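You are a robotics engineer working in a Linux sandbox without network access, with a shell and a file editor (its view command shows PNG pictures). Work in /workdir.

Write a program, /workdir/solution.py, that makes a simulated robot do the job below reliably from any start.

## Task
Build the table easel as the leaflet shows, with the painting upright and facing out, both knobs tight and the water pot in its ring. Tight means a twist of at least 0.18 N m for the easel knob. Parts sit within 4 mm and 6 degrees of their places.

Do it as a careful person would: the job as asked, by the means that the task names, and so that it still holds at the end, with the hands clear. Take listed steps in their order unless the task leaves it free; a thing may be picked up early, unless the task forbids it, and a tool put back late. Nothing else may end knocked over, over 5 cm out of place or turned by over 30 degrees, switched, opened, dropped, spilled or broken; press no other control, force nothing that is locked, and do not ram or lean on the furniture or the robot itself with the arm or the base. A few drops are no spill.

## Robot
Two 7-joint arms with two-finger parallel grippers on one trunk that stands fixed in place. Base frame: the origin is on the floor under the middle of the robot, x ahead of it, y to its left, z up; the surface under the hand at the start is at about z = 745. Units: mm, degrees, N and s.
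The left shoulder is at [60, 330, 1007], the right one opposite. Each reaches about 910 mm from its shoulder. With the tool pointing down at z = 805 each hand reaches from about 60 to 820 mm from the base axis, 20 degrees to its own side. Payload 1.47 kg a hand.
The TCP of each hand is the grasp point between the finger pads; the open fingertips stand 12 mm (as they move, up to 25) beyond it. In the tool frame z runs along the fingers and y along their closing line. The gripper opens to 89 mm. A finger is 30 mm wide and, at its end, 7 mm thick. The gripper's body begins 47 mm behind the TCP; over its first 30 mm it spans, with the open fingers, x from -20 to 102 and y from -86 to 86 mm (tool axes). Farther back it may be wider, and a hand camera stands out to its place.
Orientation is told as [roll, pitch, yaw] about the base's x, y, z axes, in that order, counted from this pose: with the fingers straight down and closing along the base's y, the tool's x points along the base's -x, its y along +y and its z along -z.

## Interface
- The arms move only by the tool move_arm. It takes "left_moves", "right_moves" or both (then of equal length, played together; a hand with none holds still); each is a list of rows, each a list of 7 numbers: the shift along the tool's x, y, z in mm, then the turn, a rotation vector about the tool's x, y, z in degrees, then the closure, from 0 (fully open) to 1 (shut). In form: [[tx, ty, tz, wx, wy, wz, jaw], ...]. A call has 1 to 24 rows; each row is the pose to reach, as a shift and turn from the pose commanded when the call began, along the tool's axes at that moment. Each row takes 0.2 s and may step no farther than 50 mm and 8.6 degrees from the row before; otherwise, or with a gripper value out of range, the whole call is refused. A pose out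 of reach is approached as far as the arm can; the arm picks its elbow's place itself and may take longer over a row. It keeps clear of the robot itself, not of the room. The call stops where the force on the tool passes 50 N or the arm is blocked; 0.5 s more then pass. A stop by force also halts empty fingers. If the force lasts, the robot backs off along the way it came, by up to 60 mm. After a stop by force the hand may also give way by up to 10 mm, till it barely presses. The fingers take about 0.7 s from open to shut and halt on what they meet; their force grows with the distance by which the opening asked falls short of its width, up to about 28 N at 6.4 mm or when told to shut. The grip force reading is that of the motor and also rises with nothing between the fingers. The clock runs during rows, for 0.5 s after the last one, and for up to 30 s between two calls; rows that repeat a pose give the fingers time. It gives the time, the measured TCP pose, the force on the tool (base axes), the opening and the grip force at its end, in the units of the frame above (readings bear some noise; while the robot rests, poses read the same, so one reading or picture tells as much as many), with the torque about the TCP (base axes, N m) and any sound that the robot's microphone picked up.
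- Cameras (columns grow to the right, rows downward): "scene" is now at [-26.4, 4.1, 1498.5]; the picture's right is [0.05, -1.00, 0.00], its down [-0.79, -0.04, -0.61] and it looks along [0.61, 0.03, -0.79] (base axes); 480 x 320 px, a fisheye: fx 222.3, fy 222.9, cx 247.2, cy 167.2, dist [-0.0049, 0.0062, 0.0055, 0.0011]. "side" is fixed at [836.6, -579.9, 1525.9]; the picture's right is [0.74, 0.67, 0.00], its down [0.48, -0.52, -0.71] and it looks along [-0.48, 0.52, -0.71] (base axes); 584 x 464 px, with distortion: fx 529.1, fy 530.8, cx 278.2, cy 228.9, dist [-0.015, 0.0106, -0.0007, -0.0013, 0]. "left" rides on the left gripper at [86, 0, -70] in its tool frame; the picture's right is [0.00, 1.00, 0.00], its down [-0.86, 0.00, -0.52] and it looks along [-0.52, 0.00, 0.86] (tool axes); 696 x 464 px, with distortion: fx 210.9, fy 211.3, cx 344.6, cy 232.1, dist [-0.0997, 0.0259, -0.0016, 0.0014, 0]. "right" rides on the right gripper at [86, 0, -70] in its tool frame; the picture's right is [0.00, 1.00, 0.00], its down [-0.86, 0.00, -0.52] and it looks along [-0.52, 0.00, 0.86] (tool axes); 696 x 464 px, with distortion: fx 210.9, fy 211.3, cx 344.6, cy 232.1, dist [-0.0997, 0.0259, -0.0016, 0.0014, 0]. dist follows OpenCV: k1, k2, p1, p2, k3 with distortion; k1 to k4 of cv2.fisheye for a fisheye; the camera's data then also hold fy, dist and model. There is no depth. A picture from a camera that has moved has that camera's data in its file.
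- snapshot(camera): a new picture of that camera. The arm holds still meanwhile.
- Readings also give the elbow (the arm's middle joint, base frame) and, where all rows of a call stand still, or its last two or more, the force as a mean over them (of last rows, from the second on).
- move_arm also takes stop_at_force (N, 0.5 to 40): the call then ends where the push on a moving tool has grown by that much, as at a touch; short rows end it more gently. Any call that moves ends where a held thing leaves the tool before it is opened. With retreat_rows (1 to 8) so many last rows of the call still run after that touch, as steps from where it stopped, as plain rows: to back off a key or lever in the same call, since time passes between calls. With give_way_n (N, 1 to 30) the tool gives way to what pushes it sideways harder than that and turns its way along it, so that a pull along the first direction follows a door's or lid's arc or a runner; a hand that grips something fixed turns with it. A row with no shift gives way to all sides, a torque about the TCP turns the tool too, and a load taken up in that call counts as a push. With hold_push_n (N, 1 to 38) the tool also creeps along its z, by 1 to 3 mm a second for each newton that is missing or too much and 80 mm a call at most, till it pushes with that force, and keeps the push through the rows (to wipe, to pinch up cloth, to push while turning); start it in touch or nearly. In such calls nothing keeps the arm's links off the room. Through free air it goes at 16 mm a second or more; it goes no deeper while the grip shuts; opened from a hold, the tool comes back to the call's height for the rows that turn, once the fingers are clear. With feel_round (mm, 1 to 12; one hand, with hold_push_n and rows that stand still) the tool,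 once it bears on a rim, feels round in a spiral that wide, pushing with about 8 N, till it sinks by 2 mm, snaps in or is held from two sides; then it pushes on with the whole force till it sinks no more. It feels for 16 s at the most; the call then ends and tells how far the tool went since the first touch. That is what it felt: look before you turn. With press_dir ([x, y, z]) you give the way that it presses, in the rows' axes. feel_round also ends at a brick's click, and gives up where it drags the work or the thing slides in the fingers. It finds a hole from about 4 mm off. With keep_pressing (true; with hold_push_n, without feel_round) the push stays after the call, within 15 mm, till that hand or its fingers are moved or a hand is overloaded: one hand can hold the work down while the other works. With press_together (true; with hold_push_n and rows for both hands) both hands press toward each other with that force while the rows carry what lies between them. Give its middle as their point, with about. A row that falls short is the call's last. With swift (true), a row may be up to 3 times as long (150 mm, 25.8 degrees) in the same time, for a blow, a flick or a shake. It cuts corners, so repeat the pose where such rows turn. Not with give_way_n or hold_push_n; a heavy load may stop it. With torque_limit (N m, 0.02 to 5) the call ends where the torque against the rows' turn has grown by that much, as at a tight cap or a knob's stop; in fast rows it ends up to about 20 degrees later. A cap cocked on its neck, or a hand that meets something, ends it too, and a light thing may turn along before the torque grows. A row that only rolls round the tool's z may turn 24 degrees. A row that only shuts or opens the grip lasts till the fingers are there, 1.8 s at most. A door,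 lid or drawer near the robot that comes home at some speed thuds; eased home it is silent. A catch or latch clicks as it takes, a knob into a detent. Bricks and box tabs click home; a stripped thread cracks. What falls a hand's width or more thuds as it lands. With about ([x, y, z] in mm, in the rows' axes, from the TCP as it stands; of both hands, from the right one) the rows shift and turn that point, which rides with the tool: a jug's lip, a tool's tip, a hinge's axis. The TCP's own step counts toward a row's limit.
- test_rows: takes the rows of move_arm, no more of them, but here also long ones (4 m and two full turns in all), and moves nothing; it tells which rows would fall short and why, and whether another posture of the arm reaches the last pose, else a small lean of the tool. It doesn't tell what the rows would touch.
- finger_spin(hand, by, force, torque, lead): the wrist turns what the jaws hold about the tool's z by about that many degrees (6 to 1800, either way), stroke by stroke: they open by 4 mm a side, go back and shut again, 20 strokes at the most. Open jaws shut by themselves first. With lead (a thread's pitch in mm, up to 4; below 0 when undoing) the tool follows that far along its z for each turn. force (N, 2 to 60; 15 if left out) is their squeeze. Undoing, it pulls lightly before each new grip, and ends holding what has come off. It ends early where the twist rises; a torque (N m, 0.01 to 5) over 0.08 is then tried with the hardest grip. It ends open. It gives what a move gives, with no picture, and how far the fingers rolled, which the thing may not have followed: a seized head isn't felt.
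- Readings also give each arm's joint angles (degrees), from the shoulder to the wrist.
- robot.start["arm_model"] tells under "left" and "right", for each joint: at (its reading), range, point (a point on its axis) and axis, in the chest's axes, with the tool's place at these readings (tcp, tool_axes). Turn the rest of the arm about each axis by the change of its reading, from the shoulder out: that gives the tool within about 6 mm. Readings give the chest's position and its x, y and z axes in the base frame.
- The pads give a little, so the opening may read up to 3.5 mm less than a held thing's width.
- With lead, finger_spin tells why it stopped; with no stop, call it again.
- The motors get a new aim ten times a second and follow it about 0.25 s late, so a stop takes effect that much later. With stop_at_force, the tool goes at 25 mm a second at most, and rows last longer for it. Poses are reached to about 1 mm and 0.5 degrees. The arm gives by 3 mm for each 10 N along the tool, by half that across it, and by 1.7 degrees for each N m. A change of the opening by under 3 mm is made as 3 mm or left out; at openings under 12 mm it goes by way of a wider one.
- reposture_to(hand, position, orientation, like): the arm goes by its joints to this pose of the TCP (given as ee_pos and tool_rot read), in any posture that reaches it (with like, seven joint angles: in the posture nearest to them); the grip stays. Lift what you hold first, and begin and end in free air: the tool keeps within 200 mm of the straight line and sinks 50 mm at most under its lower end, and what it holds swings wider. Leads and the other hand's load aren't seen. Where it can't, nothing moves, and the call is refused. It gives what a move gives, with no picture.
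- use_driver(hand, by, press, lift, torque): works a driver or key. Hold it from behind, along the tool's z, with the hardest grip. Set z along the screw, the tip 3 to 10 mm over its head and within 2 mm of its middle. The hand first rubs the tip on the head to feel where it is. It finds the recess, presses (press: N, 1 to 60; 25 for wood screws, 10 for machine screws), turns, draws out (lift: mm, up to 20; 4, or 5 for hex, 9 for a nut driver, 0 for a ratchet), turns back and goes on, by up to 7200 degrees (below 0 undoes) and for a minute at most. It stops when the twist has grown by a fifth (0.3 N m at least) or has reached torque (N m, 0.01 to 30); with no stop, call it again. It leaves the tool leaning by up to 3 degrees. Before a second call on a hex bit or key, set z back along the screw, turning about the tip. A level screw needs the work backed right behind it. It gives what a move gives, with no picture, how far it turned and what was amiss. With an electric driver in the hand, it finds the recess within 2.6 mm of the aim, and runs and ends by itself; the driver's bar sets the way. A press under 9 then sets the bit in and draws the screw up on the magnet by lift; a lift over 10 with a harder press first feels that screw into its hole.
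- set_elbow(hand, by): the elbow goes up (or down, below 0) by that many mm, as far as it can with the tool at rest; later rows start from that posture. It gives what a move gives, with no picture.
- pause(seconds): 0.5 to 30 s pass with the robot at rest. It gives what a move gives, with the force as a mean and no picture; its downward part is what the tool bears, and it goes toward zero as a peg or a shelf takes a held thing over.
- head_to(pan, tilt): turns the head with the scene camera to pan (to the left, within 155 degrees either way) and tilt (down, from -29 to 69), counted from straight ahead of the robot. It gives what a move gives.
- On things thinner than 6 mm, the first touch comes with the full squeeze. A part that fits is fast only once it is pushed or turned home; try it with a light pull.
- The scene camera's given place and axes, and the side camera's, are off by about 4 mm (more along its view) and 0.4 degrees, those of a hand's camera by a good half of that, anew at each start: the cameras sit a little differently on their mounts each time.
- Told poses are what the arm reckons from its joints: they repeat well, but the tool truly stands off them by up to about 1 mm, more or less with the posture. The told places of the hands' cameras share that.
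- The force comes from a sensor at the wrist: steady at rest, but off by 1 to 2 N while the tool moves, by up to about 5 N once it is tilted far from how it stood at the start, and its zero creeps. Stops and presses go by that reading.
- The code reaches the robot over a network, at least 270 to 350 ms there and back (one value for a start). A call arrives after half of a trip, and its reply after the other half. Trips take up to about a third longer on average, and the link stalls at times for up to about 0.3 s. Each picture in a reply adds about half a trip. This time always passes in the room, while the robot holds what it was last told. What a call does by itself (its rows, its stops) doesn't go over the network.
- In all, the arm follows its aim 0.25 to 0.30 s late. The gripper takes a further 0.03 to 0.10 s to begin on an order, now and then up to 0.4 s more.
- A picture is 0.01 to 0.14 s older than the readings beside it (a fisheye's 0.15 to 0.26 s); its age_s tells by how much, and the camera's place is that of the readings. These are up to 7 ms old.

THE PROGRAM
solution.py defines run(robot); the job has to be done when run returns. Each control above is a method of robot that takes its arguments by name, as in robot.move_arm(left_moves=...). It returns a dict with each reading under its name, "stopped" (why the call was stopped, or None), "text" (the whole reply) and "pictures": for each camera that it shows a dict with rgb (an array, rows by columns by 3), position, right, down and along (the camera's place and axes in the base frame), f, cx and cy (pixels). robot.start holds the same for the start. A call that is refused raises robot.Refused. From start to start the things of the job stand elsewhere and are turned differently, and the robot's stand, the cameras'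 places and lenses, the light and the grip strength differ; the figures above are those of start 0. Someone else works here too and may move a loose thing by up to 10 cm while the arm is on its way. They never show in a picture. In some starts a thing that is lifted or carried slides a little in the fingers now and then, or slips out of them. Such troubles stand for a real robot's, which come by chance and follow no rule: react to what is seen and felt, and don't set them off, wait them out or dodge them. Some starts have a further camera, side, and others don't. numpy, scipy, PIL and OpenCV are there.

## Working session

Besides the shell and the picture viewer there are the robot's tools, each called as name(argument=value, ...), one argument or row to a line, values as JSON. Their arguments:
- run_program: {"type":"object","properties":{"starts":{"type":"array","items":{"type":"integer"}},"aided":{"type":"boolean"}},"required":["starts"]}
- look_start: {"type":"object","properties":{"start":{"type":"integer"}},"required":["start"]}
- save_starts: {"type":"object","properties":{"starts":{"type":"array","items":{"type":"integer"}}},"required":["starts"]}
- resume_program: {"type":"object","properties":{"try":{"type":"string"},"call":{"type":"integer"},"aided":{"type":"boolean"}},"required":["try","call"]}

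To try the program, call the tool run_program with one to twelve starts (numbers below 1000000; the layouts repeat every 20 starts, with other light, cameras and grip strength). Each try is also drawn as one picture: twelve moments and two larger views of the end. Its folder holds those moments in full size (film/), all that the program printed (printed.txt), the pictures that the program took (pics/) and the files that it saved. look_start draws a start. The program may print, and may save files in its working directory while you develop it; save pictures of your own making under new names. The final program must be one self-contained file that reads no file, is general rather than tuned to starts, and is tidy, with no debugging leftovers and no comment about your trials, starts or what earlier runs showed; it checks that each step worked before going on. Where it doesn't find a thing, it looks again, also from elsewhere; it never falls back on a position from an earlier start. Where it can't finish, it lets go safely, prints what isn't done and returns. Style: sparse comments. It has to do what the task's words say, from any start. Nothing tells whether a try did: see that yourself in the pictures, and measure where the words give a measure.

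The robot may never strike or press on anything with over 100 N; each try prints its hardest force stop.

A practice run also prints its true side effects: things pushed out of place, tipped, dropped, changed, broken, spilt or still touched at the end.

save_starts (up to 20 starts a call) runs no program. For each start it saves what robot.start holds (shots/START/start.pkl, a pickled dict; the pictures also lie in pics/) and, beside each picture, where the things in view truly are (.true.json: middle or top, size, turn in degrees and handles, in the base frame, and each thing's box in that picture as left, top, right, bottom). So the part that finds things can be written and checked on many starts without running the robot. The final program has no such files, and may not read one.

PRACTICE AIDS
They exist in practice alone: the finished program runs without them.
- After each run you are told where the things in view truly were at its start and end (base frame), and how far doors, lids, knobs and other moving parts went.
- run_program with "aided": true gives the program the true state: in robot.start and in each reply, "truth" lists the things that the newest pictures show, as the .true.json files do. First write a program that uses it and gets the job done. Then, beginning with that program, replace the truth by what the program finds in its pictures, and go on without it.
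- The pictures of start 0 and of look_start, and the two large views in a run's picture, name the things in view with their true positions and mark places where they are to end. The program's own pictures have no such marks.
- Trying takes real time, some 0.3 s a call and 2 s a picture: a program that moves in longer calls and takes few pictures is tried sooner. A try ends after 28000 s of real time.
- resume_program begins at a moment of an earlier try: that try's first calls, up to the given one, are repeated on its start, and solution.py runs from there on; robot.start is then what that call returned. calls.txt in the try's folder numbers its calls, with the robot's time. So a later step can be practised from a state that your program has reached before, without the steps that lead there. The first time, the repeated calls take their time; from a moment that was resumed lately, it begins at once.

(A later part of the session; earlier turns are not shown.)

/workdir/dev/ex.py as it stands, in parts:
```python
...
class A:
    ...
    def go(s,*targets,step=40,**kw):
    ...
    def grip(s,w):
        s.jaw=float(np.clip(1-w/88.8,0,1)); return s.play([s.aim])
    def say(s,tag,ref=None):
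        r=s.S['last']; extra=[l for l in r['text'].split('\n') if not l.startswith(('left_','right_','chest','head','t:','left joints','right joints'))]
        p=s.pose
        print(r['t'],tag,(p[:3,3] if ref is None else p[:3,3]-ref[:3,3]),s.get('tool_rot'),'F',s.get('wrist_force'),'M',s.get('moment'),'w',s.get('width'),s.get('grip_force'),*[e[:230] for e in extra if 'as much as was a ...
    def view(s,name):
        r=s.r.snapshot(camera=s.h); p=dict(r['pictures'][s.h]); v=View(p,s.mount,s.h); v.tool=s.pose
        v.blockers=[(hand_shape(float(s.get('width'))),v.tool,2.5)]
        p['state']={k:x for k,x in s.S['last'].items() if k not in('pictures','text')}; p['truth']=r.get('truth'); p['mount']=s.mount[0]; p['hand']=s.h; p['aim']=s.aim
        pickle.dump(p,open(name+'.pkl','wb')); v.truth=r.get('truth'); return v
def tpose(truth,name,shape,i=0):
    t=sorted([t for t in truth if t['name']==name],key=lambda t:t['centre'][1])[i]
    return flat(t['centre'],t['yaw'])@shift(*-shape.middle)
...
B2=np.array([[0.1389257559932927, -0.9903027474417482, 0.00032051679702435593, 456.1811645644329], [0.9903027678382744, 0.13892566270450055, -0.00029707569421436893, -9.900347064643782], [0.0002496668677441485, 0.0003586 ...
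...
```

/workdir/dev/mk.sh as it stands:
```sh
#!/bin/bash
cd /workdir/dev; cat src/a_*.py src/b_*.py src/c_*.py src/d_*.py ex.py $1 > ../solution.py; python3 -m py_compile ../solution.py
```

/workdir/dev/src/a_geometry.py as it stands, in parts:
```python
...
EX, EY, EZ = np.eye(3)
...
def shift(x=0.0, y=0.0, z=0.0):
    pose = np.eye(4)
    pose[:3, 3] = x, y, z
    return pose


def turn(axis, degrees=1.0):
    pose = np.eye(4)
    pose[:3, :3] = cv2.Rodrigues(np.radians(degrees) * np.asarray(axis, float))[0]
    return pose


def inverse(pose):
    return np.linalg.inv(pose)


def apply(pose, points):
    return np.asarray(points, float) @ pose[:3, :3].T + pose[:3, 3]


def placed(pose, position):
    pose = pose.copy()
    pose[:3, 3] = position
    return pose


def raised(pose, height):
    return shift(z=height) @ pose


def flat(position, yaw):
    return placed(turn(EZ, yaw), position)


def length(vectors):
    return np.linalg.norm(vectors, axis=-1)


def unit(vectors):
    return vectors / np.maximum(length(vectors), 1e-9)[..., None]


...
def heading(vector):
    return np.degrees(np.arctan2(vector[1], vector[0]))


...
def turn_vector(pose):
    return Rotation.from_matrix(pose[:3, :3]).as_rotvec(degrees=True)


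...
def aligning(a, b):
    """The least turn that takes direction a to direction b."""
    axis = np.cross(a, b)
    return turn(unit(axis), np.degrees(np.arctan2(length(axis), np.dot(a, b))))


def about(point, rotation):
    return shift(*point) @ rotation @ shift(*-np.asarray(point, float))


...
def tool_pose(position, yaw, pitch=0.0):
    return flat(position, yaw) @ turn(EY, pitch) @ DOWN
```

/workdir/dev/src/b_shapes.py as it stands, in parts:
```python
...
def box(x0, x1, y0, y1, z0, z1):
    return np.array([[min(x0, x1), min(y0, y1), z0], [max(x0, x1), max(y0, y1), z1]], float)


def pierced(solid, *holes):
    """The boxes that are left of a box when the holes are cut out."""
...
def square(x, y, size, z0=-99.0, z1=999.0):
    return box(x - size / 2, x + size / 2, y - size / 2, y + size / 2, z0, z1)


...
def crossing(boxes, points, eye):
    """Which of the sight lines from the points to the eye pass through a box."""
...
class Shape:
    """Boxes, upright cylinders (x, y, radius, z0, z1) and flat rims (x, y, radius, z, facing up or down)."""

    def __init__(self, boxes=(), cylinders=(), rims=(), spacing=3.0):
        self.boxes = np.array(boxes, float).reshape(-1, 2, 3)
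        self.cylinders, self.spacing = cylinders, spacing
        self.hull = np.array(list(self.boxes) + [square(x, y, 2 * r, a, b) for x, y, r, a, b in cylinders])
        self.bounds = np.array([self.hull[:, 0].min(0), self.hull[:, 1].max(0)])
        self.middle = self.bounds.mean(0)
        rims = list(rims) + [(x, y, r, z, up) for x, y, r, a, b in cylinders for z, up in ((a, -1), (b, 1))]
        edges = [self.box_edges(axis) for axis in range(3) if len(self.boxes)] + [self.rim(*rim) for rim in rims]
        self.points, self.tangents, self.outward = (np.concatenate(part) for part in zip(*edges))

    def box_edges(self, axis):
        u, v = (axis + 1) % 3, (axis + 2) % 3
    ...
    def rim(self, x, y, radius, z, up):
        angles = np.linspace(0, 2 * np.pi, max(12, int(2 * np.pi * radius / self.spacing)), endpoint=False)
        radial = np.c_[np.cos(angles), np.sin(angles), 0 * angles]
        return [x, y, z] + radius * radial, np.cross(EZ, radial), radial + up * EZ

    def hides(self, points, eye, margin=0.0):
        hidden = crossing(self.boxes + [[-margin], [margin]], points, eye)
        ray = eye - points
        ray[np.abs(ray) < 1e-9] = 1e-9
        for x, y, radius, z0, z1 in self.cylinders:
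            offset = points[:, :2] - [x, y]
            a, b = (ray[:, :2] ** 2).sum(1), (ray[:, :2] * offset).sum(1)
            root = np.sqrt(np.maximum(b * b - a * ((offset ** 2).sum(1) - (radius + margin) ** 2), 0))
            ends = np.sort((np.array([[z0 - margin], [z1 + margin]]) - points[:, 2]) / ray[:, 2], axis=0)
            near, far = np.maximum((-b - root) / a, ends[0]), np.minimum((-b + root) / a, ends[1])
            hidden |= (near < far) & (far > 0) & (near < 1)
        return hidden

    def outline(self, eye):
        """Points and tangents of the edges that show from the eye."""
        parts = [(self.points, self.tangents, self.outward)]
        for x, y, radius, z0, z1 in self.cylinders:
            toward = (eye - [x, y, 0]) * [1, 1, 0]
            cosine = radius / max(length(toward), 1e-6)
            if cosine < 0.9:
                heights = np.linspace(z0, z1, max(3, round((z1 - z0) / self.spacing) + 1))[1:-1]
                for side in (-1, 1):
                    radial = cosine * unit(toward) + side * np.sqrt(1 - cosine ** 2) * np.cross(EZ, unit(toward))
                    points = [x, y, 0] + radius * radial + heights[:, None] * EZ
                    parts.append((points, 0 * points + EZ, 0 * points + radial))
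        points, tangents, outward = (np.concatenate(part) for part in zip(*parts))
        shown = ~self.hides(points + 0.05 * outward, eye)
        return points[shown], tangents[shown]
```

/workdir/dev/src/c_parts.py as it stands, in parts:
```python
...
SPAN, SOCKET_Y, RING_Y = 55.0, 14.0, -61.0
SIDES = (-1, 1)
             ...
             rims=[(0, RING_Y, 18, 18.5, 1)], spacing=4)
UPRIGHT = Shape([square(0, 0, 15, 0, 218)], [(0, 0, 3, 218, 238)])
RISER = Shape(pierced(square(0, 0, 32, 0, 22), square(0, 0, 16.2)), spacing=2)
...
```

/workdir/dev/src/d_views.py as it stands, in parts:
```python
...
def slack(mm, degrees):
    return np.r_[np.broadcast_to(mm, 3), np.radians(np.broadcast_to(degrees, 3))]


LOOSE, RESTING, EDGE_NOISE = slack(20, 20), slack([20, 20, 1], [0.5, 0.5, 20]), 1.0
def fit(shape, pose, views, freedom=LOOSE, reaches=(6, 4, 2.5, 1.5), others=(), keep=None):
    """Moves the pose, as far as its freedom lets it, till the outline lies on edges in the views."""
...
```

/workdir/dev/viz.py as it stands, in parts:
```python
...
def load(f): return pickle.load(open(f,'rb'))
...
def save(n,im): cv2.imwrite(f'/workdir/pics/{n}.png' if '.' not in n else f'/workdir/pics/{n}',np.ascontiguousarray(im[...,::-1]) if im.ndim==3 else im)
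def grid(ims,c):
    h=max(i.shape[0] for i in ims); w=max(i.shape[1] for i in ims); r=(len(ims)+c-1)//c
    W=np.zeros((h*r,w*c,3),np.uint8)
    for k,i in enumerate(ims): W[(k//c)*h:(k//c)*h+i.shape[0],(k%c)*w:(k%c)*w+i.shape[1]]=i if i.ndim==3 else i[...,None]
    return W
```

View /workdir/pics/a.jpg

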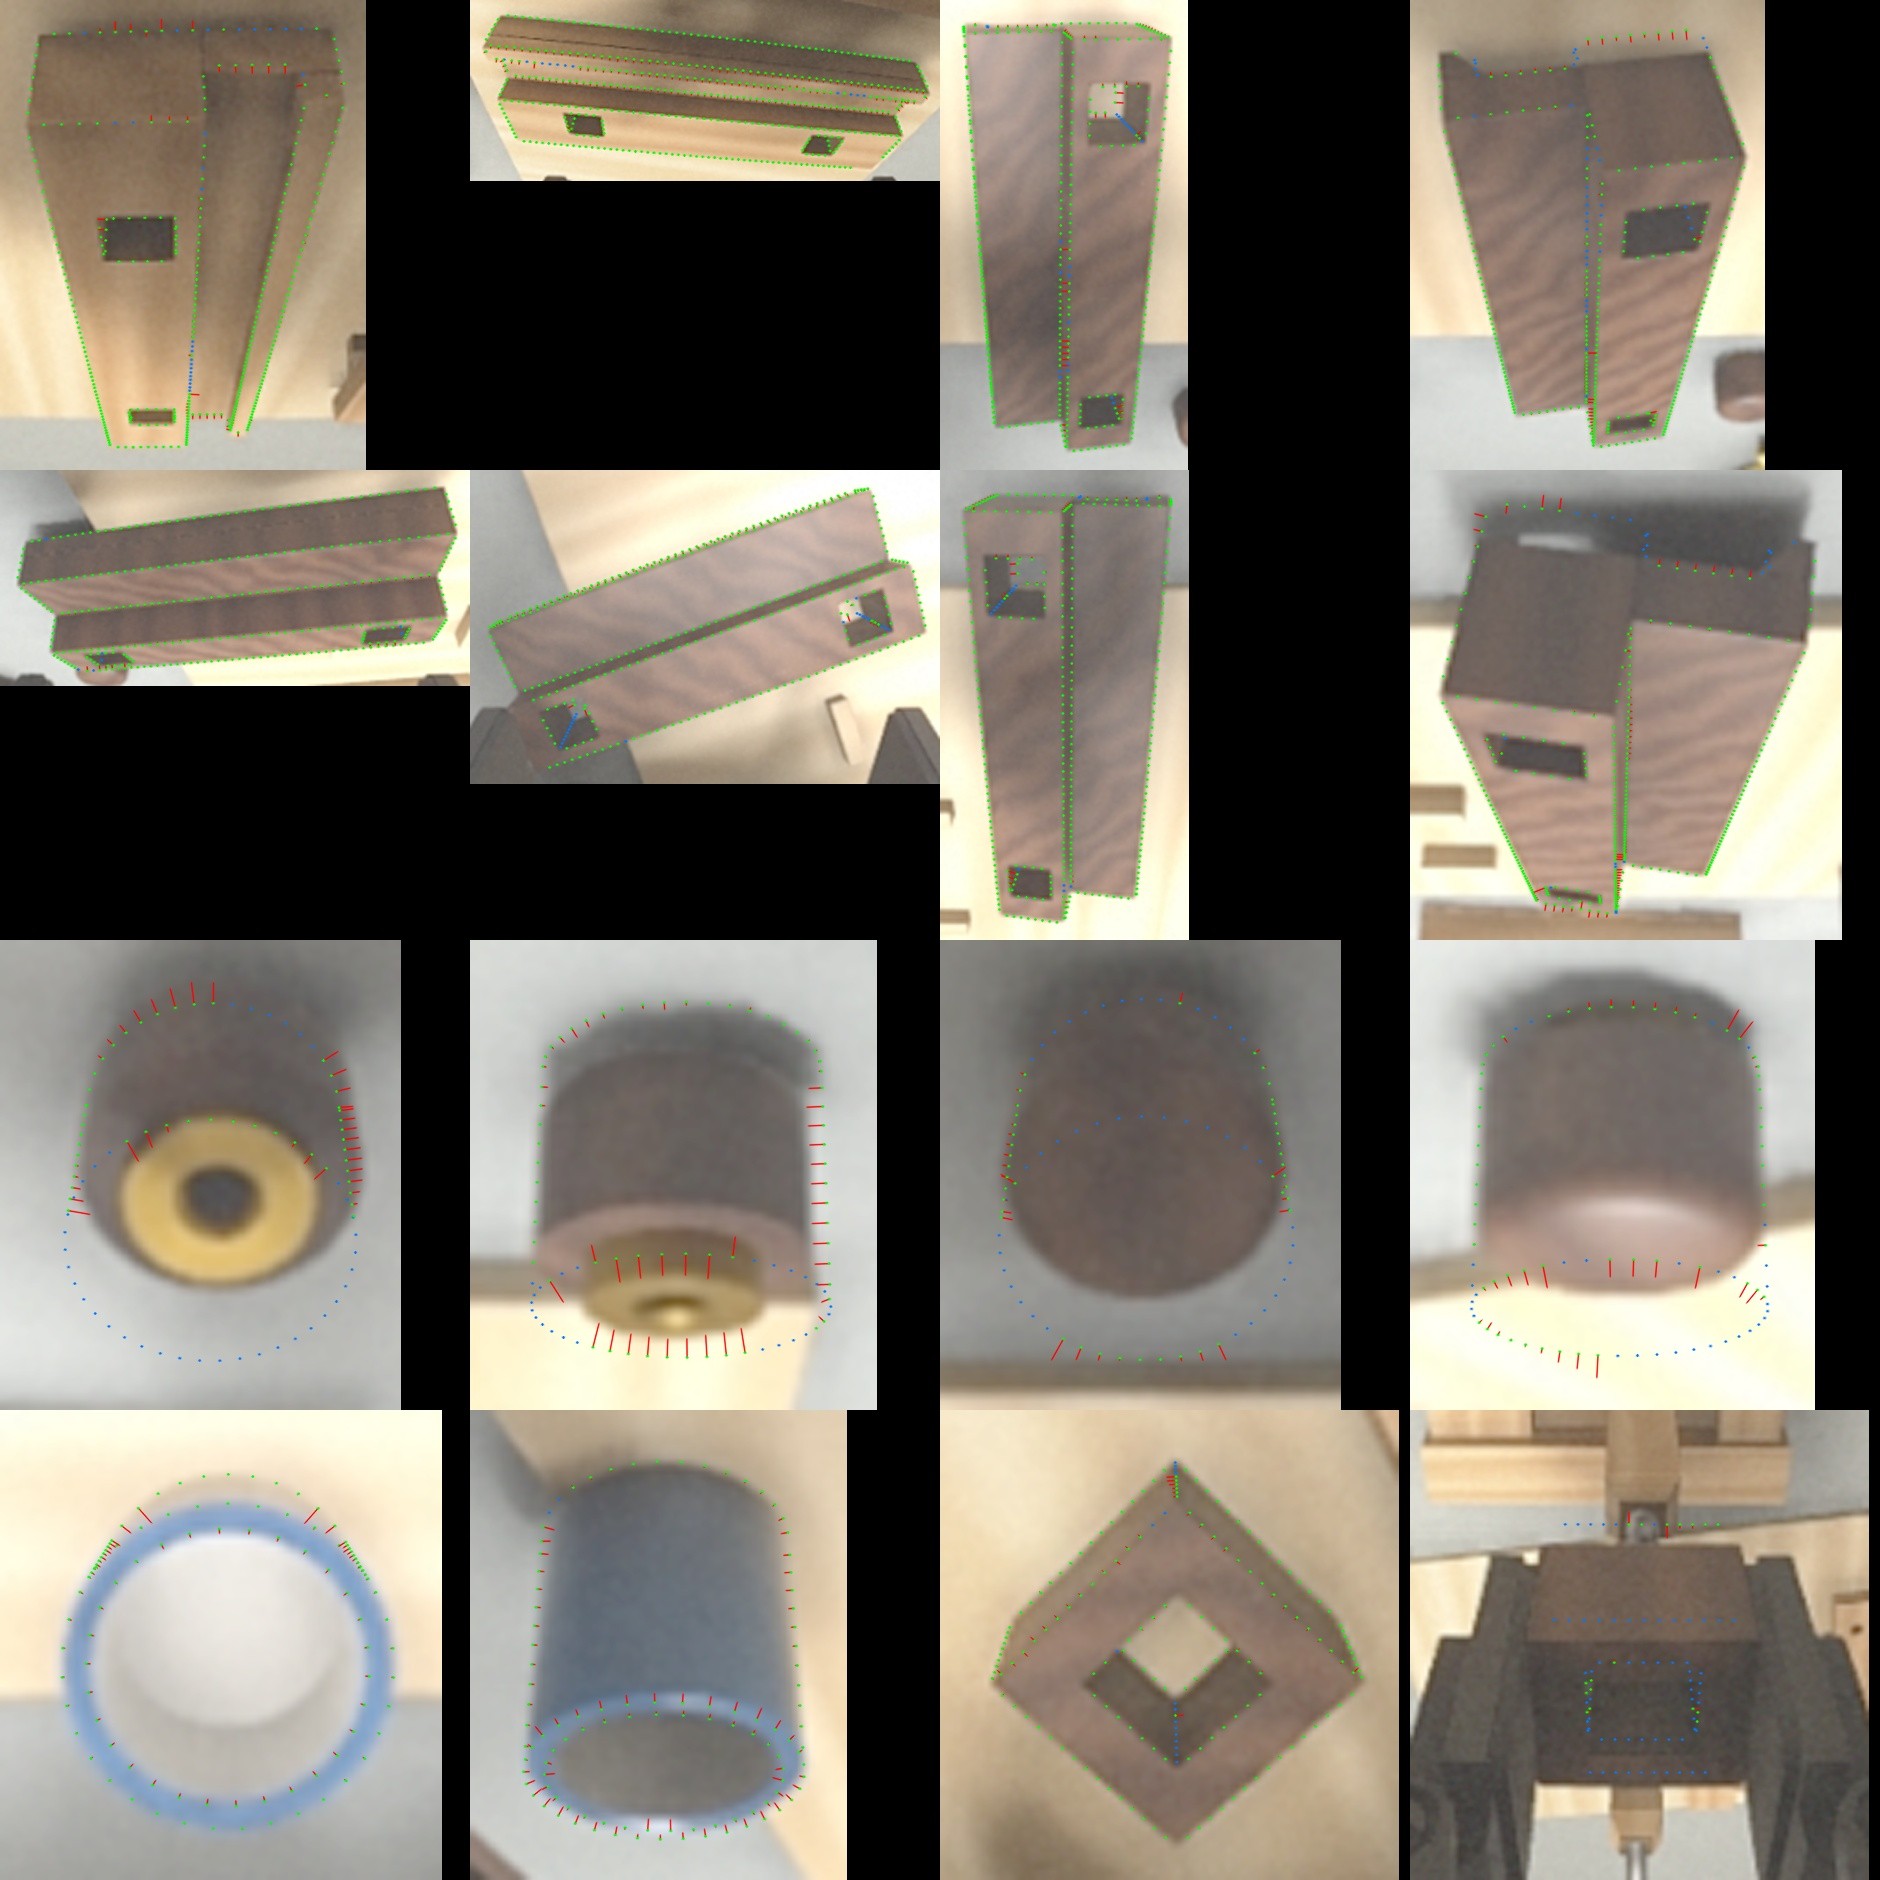

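```bash
cd /workdir/dev; python3 - <<'E'
s=open('src/c_parts.py').read()
s=s[:s.index('UPRIGHT =')]+'''UPRIGHT = Shape([square(0, 0, 15, 0, 210)], [(0, 0, 2.9, 218, 237.5)])
RISER = Shape(pierced(square(0, 0, 32, 0, 22), square(0, 0, 16.5)), spacing=2)
LEDGE = Shape(pierced(box(-90, 90, -13, 18, 0, 24), *[square(s * SPAN, 0, 16.5) for s in SIDES])
              + [box(-90, 90, -38, -13, 0, 12), box(-90, 90, -38, -31, 0, 20)])
PAINTING = Shape([box(-75, 75, -7.5, 7.5, 0, 120)], spacing=4)
CLAMP = Shape(pierced(box(-75, 75, -13, 13, 5, 35), *[square(s * SPAN, 0, 16.5) for s in SIDES])
              + [box(-75, 75, -40, -13, 9, 18), box(-75, 75, -40, -35, 0, 18)])
RAIL = Shape([box(-75, 75, -12, 12, 0, 10)], rims=[(s * SPAN, 0, 3.75, z, up) for s in SIDES
                                                   for z, up in ((0, -1), (10, 1))])
KNOB = Shape(cylinders=[(0, 0, 9, 0, 4), (0, 0, 14, 4, 19)], dome=6, spacing=2)
POT = Shape(cylinders=[(0, 0, 17, 0, 36)], rims=[(0, 0, 14.5, 36, 1)])
'''
open('src/c_parts.py','w').write(s)
s=open('src/b_shapes.py').read()
s=s.replace('''facing up or down)."""

    def __init__(self, boxes=(), cylinders=(), rims=(), spacing=3.0):''','''facing up or down).

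    The last cylinder may end in a dome of the given height.
    """

    def __init__(self, boxes=(), cylinders=(), rims=(), dome=0.0, spacing=3.0):''')
s=s.replace("self.cylinders, self.spacing = cylinders, spacing","self.cylinders, self.dome, self.spacing = cylinders, dome, spacing")
s=s.replace("        self.bounds =","        self.hull[-1, 1, 2] += dome\n        self.bounds =")
s=s.replace("        edges = [self.box_edges","        rims = rims[:-1] if dome else rims\n        edges = [self.box_edges")
s=s.replace("        points, tangents, outward = (np.concatenate(part) for part in zip(*parts))\n        shown","        if self.dome:\n            parts.append(self.dome_outline(eye))\n        points, tangents, outward = (np.concatenate(part) for part in zip(*parts))\n        shown")
s+='''
    def dome_outline(self, eye):
        x, y, radius, _, z = self.cylinders[-1]
        scale = np.array([radius, radius, self.dome])
        toward = (eye - [x, y, z]) / scale
        depth = min(1 / length(toward), 0.9)
        circle, tangents, _ = self.rim(0, 0, radius, 0, 0)
        facing = aligning(EZ, unit(toward))
        radial = apply(facing, circle / radius * np.sqrt(1 - depth ** 2) + depth * EZ)
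        upper = radial[:, 2] > 0
        return ([x, y, z] + radial * scale)[upper], unit(apply(facing, tangents) * scale)[upper], radial[upper]
'''
open('src/b_shapes.py','w').write(s)
E
tail -1 ../runs/007_start2/calls.txt
cat > e5.py <<'E'
def run(robot):
    S={'last':robot.pause(seconds=.5)}; L=A(robot,'left',S); R=A(robot,'right',S); base=B2; L.mount[0]=M2
    T=robot.snapshot(camera='side')['truth']; T+=[t for t in robot.snapshot(camera='scene')['truth'] if t['centre'] not in [u['centre'] for u in T]]
    def tr(*names):
        print('   TRUTH',[(t['name'][-7:],t['centre'],t['yaw'],t['tilt']) for t in robot.snapshot(camera='side')['truth'] if t['name'].endswith(names)])
    def pick(a,P,G,w,h):
        g=P@G; a.jaw=1-w/88.8; a.go(placed(g,[*g[:2,3],a.aim[2,3]]),raised(g,50)); a.go(g,step=15); a.grip(0); a.say('pick',g); a.go(raised(g,30),step=10); a.go(placed(g,[*g[:2,3],h])); a.say('lifted')
    P=tpose(T,'canvas ledge',LEDGE); G=tool_pose([0,-10,25],180)
    L.go(raised(P@G,70)); P=fit(LEDGE,P,[L.view('led')],RESTING); pick(L,P,G,75,1045)
    t=base@shift(0,14,244)@G; L.go(raised(t,20),raised(t,4)); L.view('ledo')
    L.go(raised(t,-45),step=5,stop_at_force=5); L.say('on',t); L.go(raised(t,-120),step=5,stop_at_force=5); L.say('on',t); L.view('ledd'); L.grip(75); L.say('drop'); L.go(raised(t,25)); L.say('after'); tr('ledge','upright','base'); L.view('leda')
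    L.go(tool_pose([350,250,1060],90))
    P=tpose(T,'flower painting',PAINTING); G=tool_pose([0,0,105],0)
    pick(R,P,G,45,1000); R.view('pah'); t=base@shift(0,14-22,62)@G
    R.go(tool_pose([560,-200,1000],-170),tool_pose([560,-150,1000],-275),base@shift(0,-50,110)@G,raised(t,20)); R.view('pao')
    R.go(raised(t,-5),step=3,stop_at_force=4); R.say('paint',t); R.grip(30); R.go(raised(t,130)); tr('painting'); R.view('paa')
    P=tpose(T,'clamp bar',CLAMP)@about(CLAMP.middle,turn(EX,-8)); G=tool_pose([0,0,45],0)
    R.jaw=0; R.go(tool_pose([430,-150,1050],-180),tool_pose([430,-330,1000],-90),tool_pose([430,-330,880],-90)); P=fit(CLAMP,P,[R.view('cla')]); print(P)
    P=tpose(T,'clamp bar',CLAMP)@about(CLAMP.middle,turn(EX,-6)); G=tool_pose([0,0,45],0)
    pick(R,P,G,45,1065); t=base@shift(0,14,244-5)@G
    R.go(tool_pose([430,-150,1065],-180),raised(t,25),raised(t,6)); R.view('clo')
    R.go(raised(t,-75),step=4,stop_at_force=5); R.say('clamp',base@G); R.grip(45); R.go(raised(t,25)); tr('painting','bar'); R.view('cla2')
    R.go(tool_pose([400,-300,1060],-180))
    P=tpose(T,'head rail',RAIL); G=tool_pose([0,0,20],180)
    L.go(raised(P@G,70)); P=fit(RAIL,P,[L.view('rail')],RESTING); pick(L,P,G,45,1045)
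    t=base@shift(0,14,244)@G; L.go(raised(t,20),raised(t,4)); L.view('railo')
    L.go(raised(t,-25),step=2,stop_at_force=4); L.say('rail',base@G); L.view('raild')
E
./mk.sh e5.py
```

```text
178 259.2 s move_arm
```

resume_program(
  try="007_start2",
  call=178,
  aided=true,
)

```text
start 2: the program ran to its end; ended at 376 s after 62 calls; force stops 0; side effects: ea rail is still touched; picture: runs/008_start2/film.png
truly, at the start (base frame, mm): easel base middle [456.0, -10.0, 759.0], turned 82.0 degrees; easel upright middle [575.0, 290.0, 872.0], turned -90.0 degrees; riser block middle [482.0, 300.0, 764.0], turned 89.0 degrees; easel upright middle [575.0, 220.0, 872.0], turned -90.0 degrees; riser block middle [485.0, 209.0, 764.0], turned 16.0 degrees; canvas ledge middle [422.0, 220.0, 765.0], turned -90.0 degrees; flower painting middle [570.0, -260.0, 813.0], turned -90.0 degrees; clamp bar middle [425.0, -333.0, 767.0], turned -90.0 degrees; head rail middle [340.0, 220.0, 766.0], turned -90.0 degrees; blue water pot middle [322.0, -204.0, 771.0], turned 132.0 degrees; easel knob middle [489.0, -417.0, 757.0], turned 159.0 degrees; easel knob middle [329.0, -427.0, 757.0], turned 77.0 degrees; easel parts board middle [460.0, 220.0, 761.0], turned -90.0 degrees; easel fittings board middle [460.0, -260.0, 758.0], turned -90.0 degrees; easel leaflet middle [798.0, -7.0, 878.0], turned -72.0 degrees
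truly, at the end (base frame, mm): easel base middle [456.0, -10.0, 759.0], turned 82.0 degrees; easel upright middle [435.0, -62.0, 870.0], turned -98.0 degrees; canvas ledge middle [453.0, -9.0, 807.0], turned 82.0 degrees; flower painting middle [465.0, -13.0, 867.0], turned 82.0 degrees; clamp bar middle [456.0, -10.0, 937.0], turned 82.0 degrees; head rail middle [442.0, -11.0, 994.0], turned 82.0 degrees; blue water pot middle [322.0, -204.0, 771.0], turned 132.0 degrees; easel knob middle [489.0, -417.0, 757.0], turned 159.0 degrees; easel knob middle [329.0, -427.0, 757.0], turned 77.0 degrees; easel fittings board middle [460.0, -260.0, 758.0], turned -90.0 degrees; easel parts board middle [460.0, 220.0, 761.0], turned -90.0 degrees; easel leaflet middle [798.0, -7.0, 878.0], turned -72.0 degrees
269.2 pick [-0.23 -0.44 -0.12] [ 0.  -0.1 91.7] F [-0.4  0.2  0.2] M [0.06 0.01 0.05] w 56.0 23.1 
272.7 lifted [ 416.9  217.  1045.3] [ 0.2  0.  91.7] F [ 0.1  0.  -1.2] M [0.01 0.01 0.  ] w 56.0 23.2 
281.8 on [ -0.01  -0.18 -44.69] [  0.    0.  -97.9] F [ 0.1 -0.1 -1.3] M [0.01 0.02 0.01] w 56.0 23.1 
285.6 on [   0.19    0.02 -107.39] [  0.   -0.1 -97.9] F [0.3 0.  0.2] M [-0.06  0.06  0.  ] w 56.0 22.9 TOUCH
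287.6 drop [452.5  -9.4 906.7] [  0.   -0.1 -97.9] F [ 0.2  0.  -0.1] M [0.   0.03 0.  ] w 75.6 0.0 
289.2 after [ 452.1   -9.9 1038.8] [  0.   -0.1 -97.9] F [0.1 0.  0. ] M [0.   0.03 0.  ] w 75.6 0.0 
   TRUTH [('el base', [456.0, -10.0, 759.0], 82.0, 0), ('upright', [450.0, 47.0, 870.0], -98.0, 0), ('upright', [435.0, -62.0, 870.0], -98.0, 0), ('s ledge', [452.0, -9.0, 807.0], 82.0, 0)]
301.5 pick [ 0.7 -0.3 -0.2] [ -0.1   0.  -89.8] F [ 0.  -0.1  0.4] M [ 0.01 -0.02  0.  ] w 13.2 23.0 
304.5 lifted [ 570.1 -260.1  999.7] [ -0.2   0.  -89.8] F [-0.1  0.  -0.8] M [-0.01 -0.01  0.  ] w 13.2 23.2 
316.5 paint [ 0.44 -0.04 -0.18] [-0.2 -0.1 81.9] F [0.  0.2 1. ] M [-0.06 -0.02  0.01] w 12.8 22.7 TOUCH
   TRUTH [('ainting', [465.0, -13.0, 867.0], 82.0, 0)]
[[  -0.      0.99    0.16  434.39]
 [  -1.     -0.     -0.   -329.7 ]
 [  -0.     -0.16    0.99  745.92]
 [   0.      0.      0.      1.  ]]
333.4 pick [ 0.4   0.2  -0.64] [ -6.2   0.1 -90.1] F [-0.3  0.4  0.5] M [-0.08  0.11 -0.01] w 26.0 22.5 
337.1 lifted [ 441.1 -333.1 1064.3] [ -6.1   0.1 -90.1] F [-0.1  0.3 -1.1] M [-0.06 -0.04 -0.02] w 26.0 23.1 
349.6 clamp [-12.9    1.71 173.31] [ 0.2 -0.1 82. ] F [ 0.1  0.  -0.6] M [0.   0.03 0.  ] w 26.0 22.7 TOUCH
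   TRUTH [('ainting', [464.0, -13.0, 867.0], 82.0, 0), ('amp bar', [456.0, -11.0, 937.0], 82.0, 3)]
364.1 pick [ 0.94 -1.52 -0.01] [-0.1  0.2 89.9] F [0.1 0.1 0. ] M [-0.02  0.03  0.  ] w 24.0 23.0 
367.7 lifted [ 339.3  219.9 1044. ] [-0.1  0.2 89.9] F [ 0.2  0.2 -0.5] M [-0.03  0.03  0.  ] w 24.0 22.6 
375.6 rail [-14.49   1.61 243.41] [  0.2  -0.2 -98.2] F [0.2 0.1 0.4] M [-0.03  0.03  0.01] w 24.0 22.9 TOUCH
```

```bash
cd /workdir/dev
tail -1 ../runs/008_start2/calls.txt; python3 -c "
from dv import *
D='../runs/008_start2/'
ims=[]
for n in 'ledo leda pao paa clo cla2 railo raild'.split():
    im=load(D+n+'.pkl')['rgb'][10:430,215:475]; ims.append(cv2.resize((255*(im/255)**.7).astype(np.uint8),None,fx=1.6,fy=1.6,interpolation=cv2.INTER_CUBIC))
save('a.jpg',grid(ims,4))
"
```

```text
240 376.0 s snapshot
```

View /workdir/pics/a.jpg

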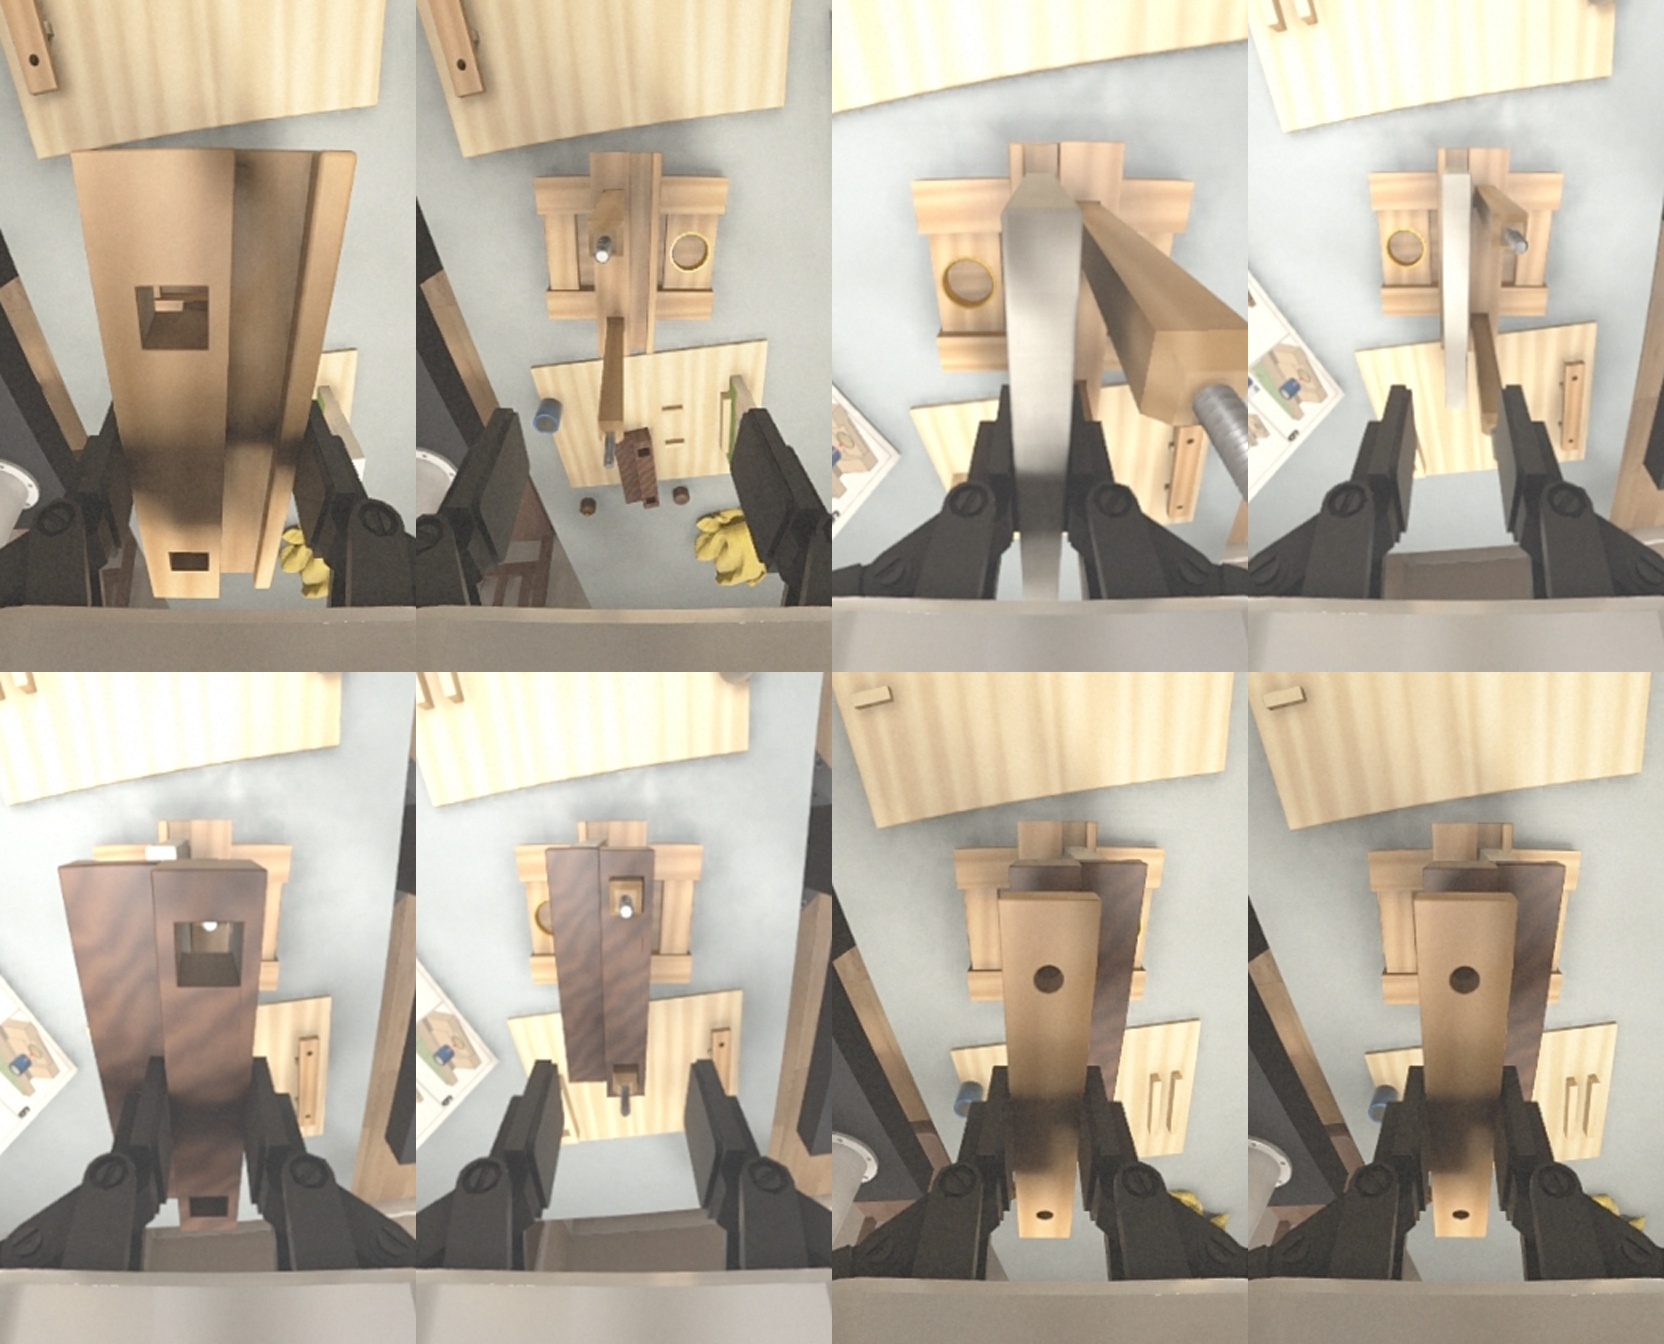

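```bash
cd /workdir/dev; python3 - <<'E'
s=open('src/b_shapes.py').read()
s=s.replace("The last cylinder may end in a dome of the given height.","The last cylinder may end in a dome of the given height. Fillers are boxes that show no edges.")
s=s.replace("dome=0.0, spacing=3.0):","dome=0.0, fillers=(), spacing=3.0):")
s=s.replace("        self.cylinders, self.dome","        self.opaque = np.array(list(boxes) + list(fillers), float).reshape(-1, 2, 3)\n        self.cylinders, self.dome")
s=s.replace("self.hull = np.array(list(self.boxes)","self.hull = np.array(list(self.opaque)")
s=s.replace("crossing(self.boxes + [","crossing(self.opaque + [")
open('src/b_shapes.py','w').write(s)
s=open('src/c_parts.py').read()
s=s.replace("UPRIGHT = Shape([square(0, 0, 15, 0, 210)], [(0, 0, 2.9, 218, 237.5)])","""UPRIGHT = Shape([square(0, 0, 15, 0, 210), square(0, 0, 10, 217.9, 218)], [(0, 0, 2.9, 218, 237.5)],
                fillers=[square(0, 0, 12.5, 210, 214), square(0, 0, 10, 214, 218)])""")
open('src/c_parts.py','w').write(s)
E
cat > e6.py <<'E'
def run(robot):
    S={'last':robot.pause(seconds=.5)}; L=A(robot,'left',S); R=A(robot,'right',S); base=B2; L.mount[0]=M2
    def tr(*names):
        print('   TRUTH',[(t['name'][-7:],t['centre'],t['yaw'],t['tilt']) for t in robot.snapshot(camera='side')['truth'] if t['name'].endswith(names)])
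    G=tool_pose([0,0,20],180); t=base@shift(0,14,244)@G
    L.go(raised(t,20)); V=[]
    for i,y in enumerate((-45,45)):
        L.go(raised(t,20)@shift(-70,y,0)); V.append(L.view(f'st{i}'))
    for v in V:
        H=fit(RAIL,v.tool@inverse(G),[v],slack([3,1,3],[.5,2,.5])); v.blockers.append((RAIL,H,2)); h=inverse(v.tool)@H; print('inhand',h[:3,3],turn_vector(h@G))
    P=[fit(UPRIGHT,base@shift(55*s,14,6),V,slack([3,3,.5],[.5,.5,2]),(8,5,3,1.5),keep=lambda p:p[:,2]>203) for s in SIDES]
    tips=np.array([apply(p,[0,0,236]) for p in P]); print('tips',apply(inverse(base),tips))
    c=flat(tips.mean(0)+2*EZ,heading(tips[1]-tips[0])); t=c@inverse(h)
    for d in [(0,0),(.8,0),(1.6,0),(-.8,0),(-1.6,0),(0,.8),(0,1.6),(0,-.8),(0,-1.6),(0,0)]:
        q=t@shift(*d,0)
        L.go(raised(q,6),raised(q,3)); L.go(raised(q,-5),step=1.5,stop_at_force=2.5); L.say(d,t); L.go(raised(q,3))
    L.go(raised(t,-25),step=2,stop_at_force=4); L.say('rail',t); L.grip(40); L.go(raised(t,40)); tr('rail','bar'); L.view('done')
    L.go(tool_pose([350,280,1060],90))
    g=tool_pose([489,-417,745+33],-180); R.jaw=.4; R.go(raised(g,200),raised(g,50)); R.view('k0'); R.go(g,step=15); R.grip(0); R.say('knob',g); R.view('k1'); R.go(raised(g,260)); R.view('k2')
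    t=tool_pose(tips[0]+35*EZ,-180); R.go(raised(t,20),raised(t,4)); R.view('k3'); print(t.tolist())
    R.go(raised(t,-12),step=1.5,stop_at_force=2.5); R.say('touch',t); R.view('k4'); tr('knob')
E
./mk.sh e6.py
```

```text
(no output)
```

resume_program(
  try="008_start2",
  call=240,
  aided=true,
)

```text
start 2: the program ran to its end; ended at 458 s after 54 calls; force stops 0; side effects: ea knob0 is still touched; picture: runs/009_start2/film.png
truly, at the start (base frame, mm): easel base middle [456.0, -10.0, 759.0], turned 82.0 degrees; easel upright middle [575.0, 290.0, 872.0], turned -90.0 degrees; riser block middle [482.0, 300.0, 764.0], turned 89.0 degrees; easel upright middle [575.0, 220.0, 872.0], turned -90.0 degrees; riser block middle [485.0, 209.0, 764.0], turned 16.0 degrees; canvas ledge middle [422.0, 220.0, 765.0], turned -90.0 degrees; flower painting middle [570.0, -260.0, 813.0], turned -90.0 degrees; clamp bar middle [425.0, -333.0, 767.0], turned -90.0 degrees; head rail middle [340.0, 220.0, 766.0], turned -90.0 degrees; blue water pot middle [322.0, -204.0, 771.0], turned 132.0 degrees; easel knob middle [489.0, -417.0, 757.0], turned 159.0 degrees; easel knob middle [329.0, -427.0, 757.0], turned 77.0 degrees; easel parts board middle [460.0, 220.0, 761.0], turned -90.0 degrees; easel fittings board middle [460.0, -260.0, 758.0], turned -90.0 degrees; easel leaflet middle [798.0, -7.0, 878.0], turned -72.0 degrees
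truly, at the end (base frame, mm): easel base middle [456.0, -10.0, 759.0], turned 82.0 degrees; easel upright middle [450.0, 47.0, 870.0], turned -98.0 degrees; easel upright middle [435.0, -62.0, 870.0], turned -98.0 degrees; canvas ledge middle [453.0, -9.0, 807.0], turned 82.0 degrees; flower painting middle [465.0, -13.0, 867.0], turned 82.0 degrees; clamp bar middle [457.0, -10.0, 937.0], turned 82.0 degrees; head rail middle [443.0, -8.0, 972.0], turned 82.0 degrees; blue water pot middle [322.0, -204.0, 771.0], turned 132.0 degrees; easel knob middle [436.0, -62.0, 995.0], turned 158.0 degrees; easel knob middle [329.0, -427.0, 757.0], turned 77.0 degrees; easel fittings board middle [460.0, -260.0, 758.0], turned -90.0 degrees; easel parts board middle [460.0, 220.0, 761.0], turned -90.0 degrees; easel leaflet middle [798.0, -7.0, 878.0], turned -72.0 degrees
inhand [-1.96  0.57 20.55] [0.01 0.4  0.08]
inhand [-1.49  0.55 20.19] [0.01 0.52 0.04]
tips [[-54.32  13.77 241.76]
 [ 55.16  13.82 241.7 ]]
386.8 (0, 0) [-0.24 -0.1  -5.2 ] [ -0.2  -0.3 -97.8] F [ 0.2 -0.1 -0.2] M [0.01 0.03 0.01] w 24.0 23.2 
391.2 (0.8, 0) [-0.04  0.6  -5.3 ] [ -0.1  -0.3 -97.8] F [ 0.2 -0.1 -0.3] M [0.   0.04 0.01] w 24.0 23.0 
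395.7 (1.6, 0) [ 0.26  1.5  -5.1 ] [ -0.1  -0.3 -97.8] F [ 0.2  0.  -0.5] M [0.   0.02 0.01] w 24.0 23.3 
400.1 (-0.8, 0) [-0.24 -0.8  -5.1 ] [ -0.1  -0.3 -97.8] F [ 0.1  0.  -0.3] M [0.   0.01 0.  ] w 24.0 22.6 
404.6 (-1.6, 0) [-0.04 -1.6  -4.8 ] [ -0.1  -0.3 -97.8] F [ 0.1 -0.1 -0.4] M [0.01 0.01 0.01] w 24.0 23.1 
409.1 (0, 0.8) [ 0.86 -0.5  -5.3 ] [ -0.2  -0.3 -97.8] F [ 0.2 -0.2 -0.4] M [0.01 0.03 0.  ] w 24.0 23.7 
413.5 (0, 1.6) [ 1.86 -0.2  -0.5 ] [ -0.2  -0.4 -97.8] F [0.2 0.  0.4] M [-0.04  0.03  0.  ] w 24.0 23.1 TOUCH
417.8 (0, -0.8) [-0.24  0.   -0.7 ] [ -0.2  -0.3 -97.8] F [ 0.3 -0.1 -0.5] M [0.02 0.03 0.  ] w 24.0 22.7 TOUCH
422.1 (0, -1.6) [-0.94 -0.1  -1.  ] [ -0.2  -0.3 -97.8] F [ 0.2 -0.1  0.2] M [0.04 0.03 0.  ] w 24.0 22.8 TOUCH
426.6 (0, 0) [-0.14 -0.3  -4.6 ] [ -0.2  -0.3 -97.8] F [ 0.4 -0.3 -0.7] M [0.04 0.05 0.  ] w 24.0 23.2 
431.4 rail [  0.26  -0.1  -22.6 ] [ -0.1  -0.5 -97.8] F [0.2 0.  2.9] M [-0.09  0.07 -0.01] w 24.0 23.2 
   TRUTH [('amp bar', [456.0, -10.0, 937.0], 82.0, 3), ('ad rail', [442.0, -8.0, 972.0], 82.0, 0)]
447.4 knob [ 0.3 -0.5 -0.2] [ -0.2   0.  179.9] F [0.1 0.  0.3] M [-0.02  0.02 -0.01] w 28.0 22.5 
[[1.0, 1.2246467991473532e-16, -1.2246467991473532e-16, 435.0712028616571], [1.2246467991473532e-16, -1.0, -1.4997597826618576e-32, -61.85131344253446], [-1.2246467991473532e-16, 0.0, -1.0, 1021.8406579902455], [0.0, 0.0, 0.0, 1.0]]
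457.0 touch [ 0.23  0.35 -6.24] [  0.1   0.  179.9] F [ 0.3 -0.3  0.7] M [0.06 0.03 0.01] w 28.0 23.0 TOUCH
   TRUTH [('el knob', [436.0, -62.0, 995.0], 158.0, 0), ('el knob', [329.0, -427.0, 757.0], 77.0, 180)]
```

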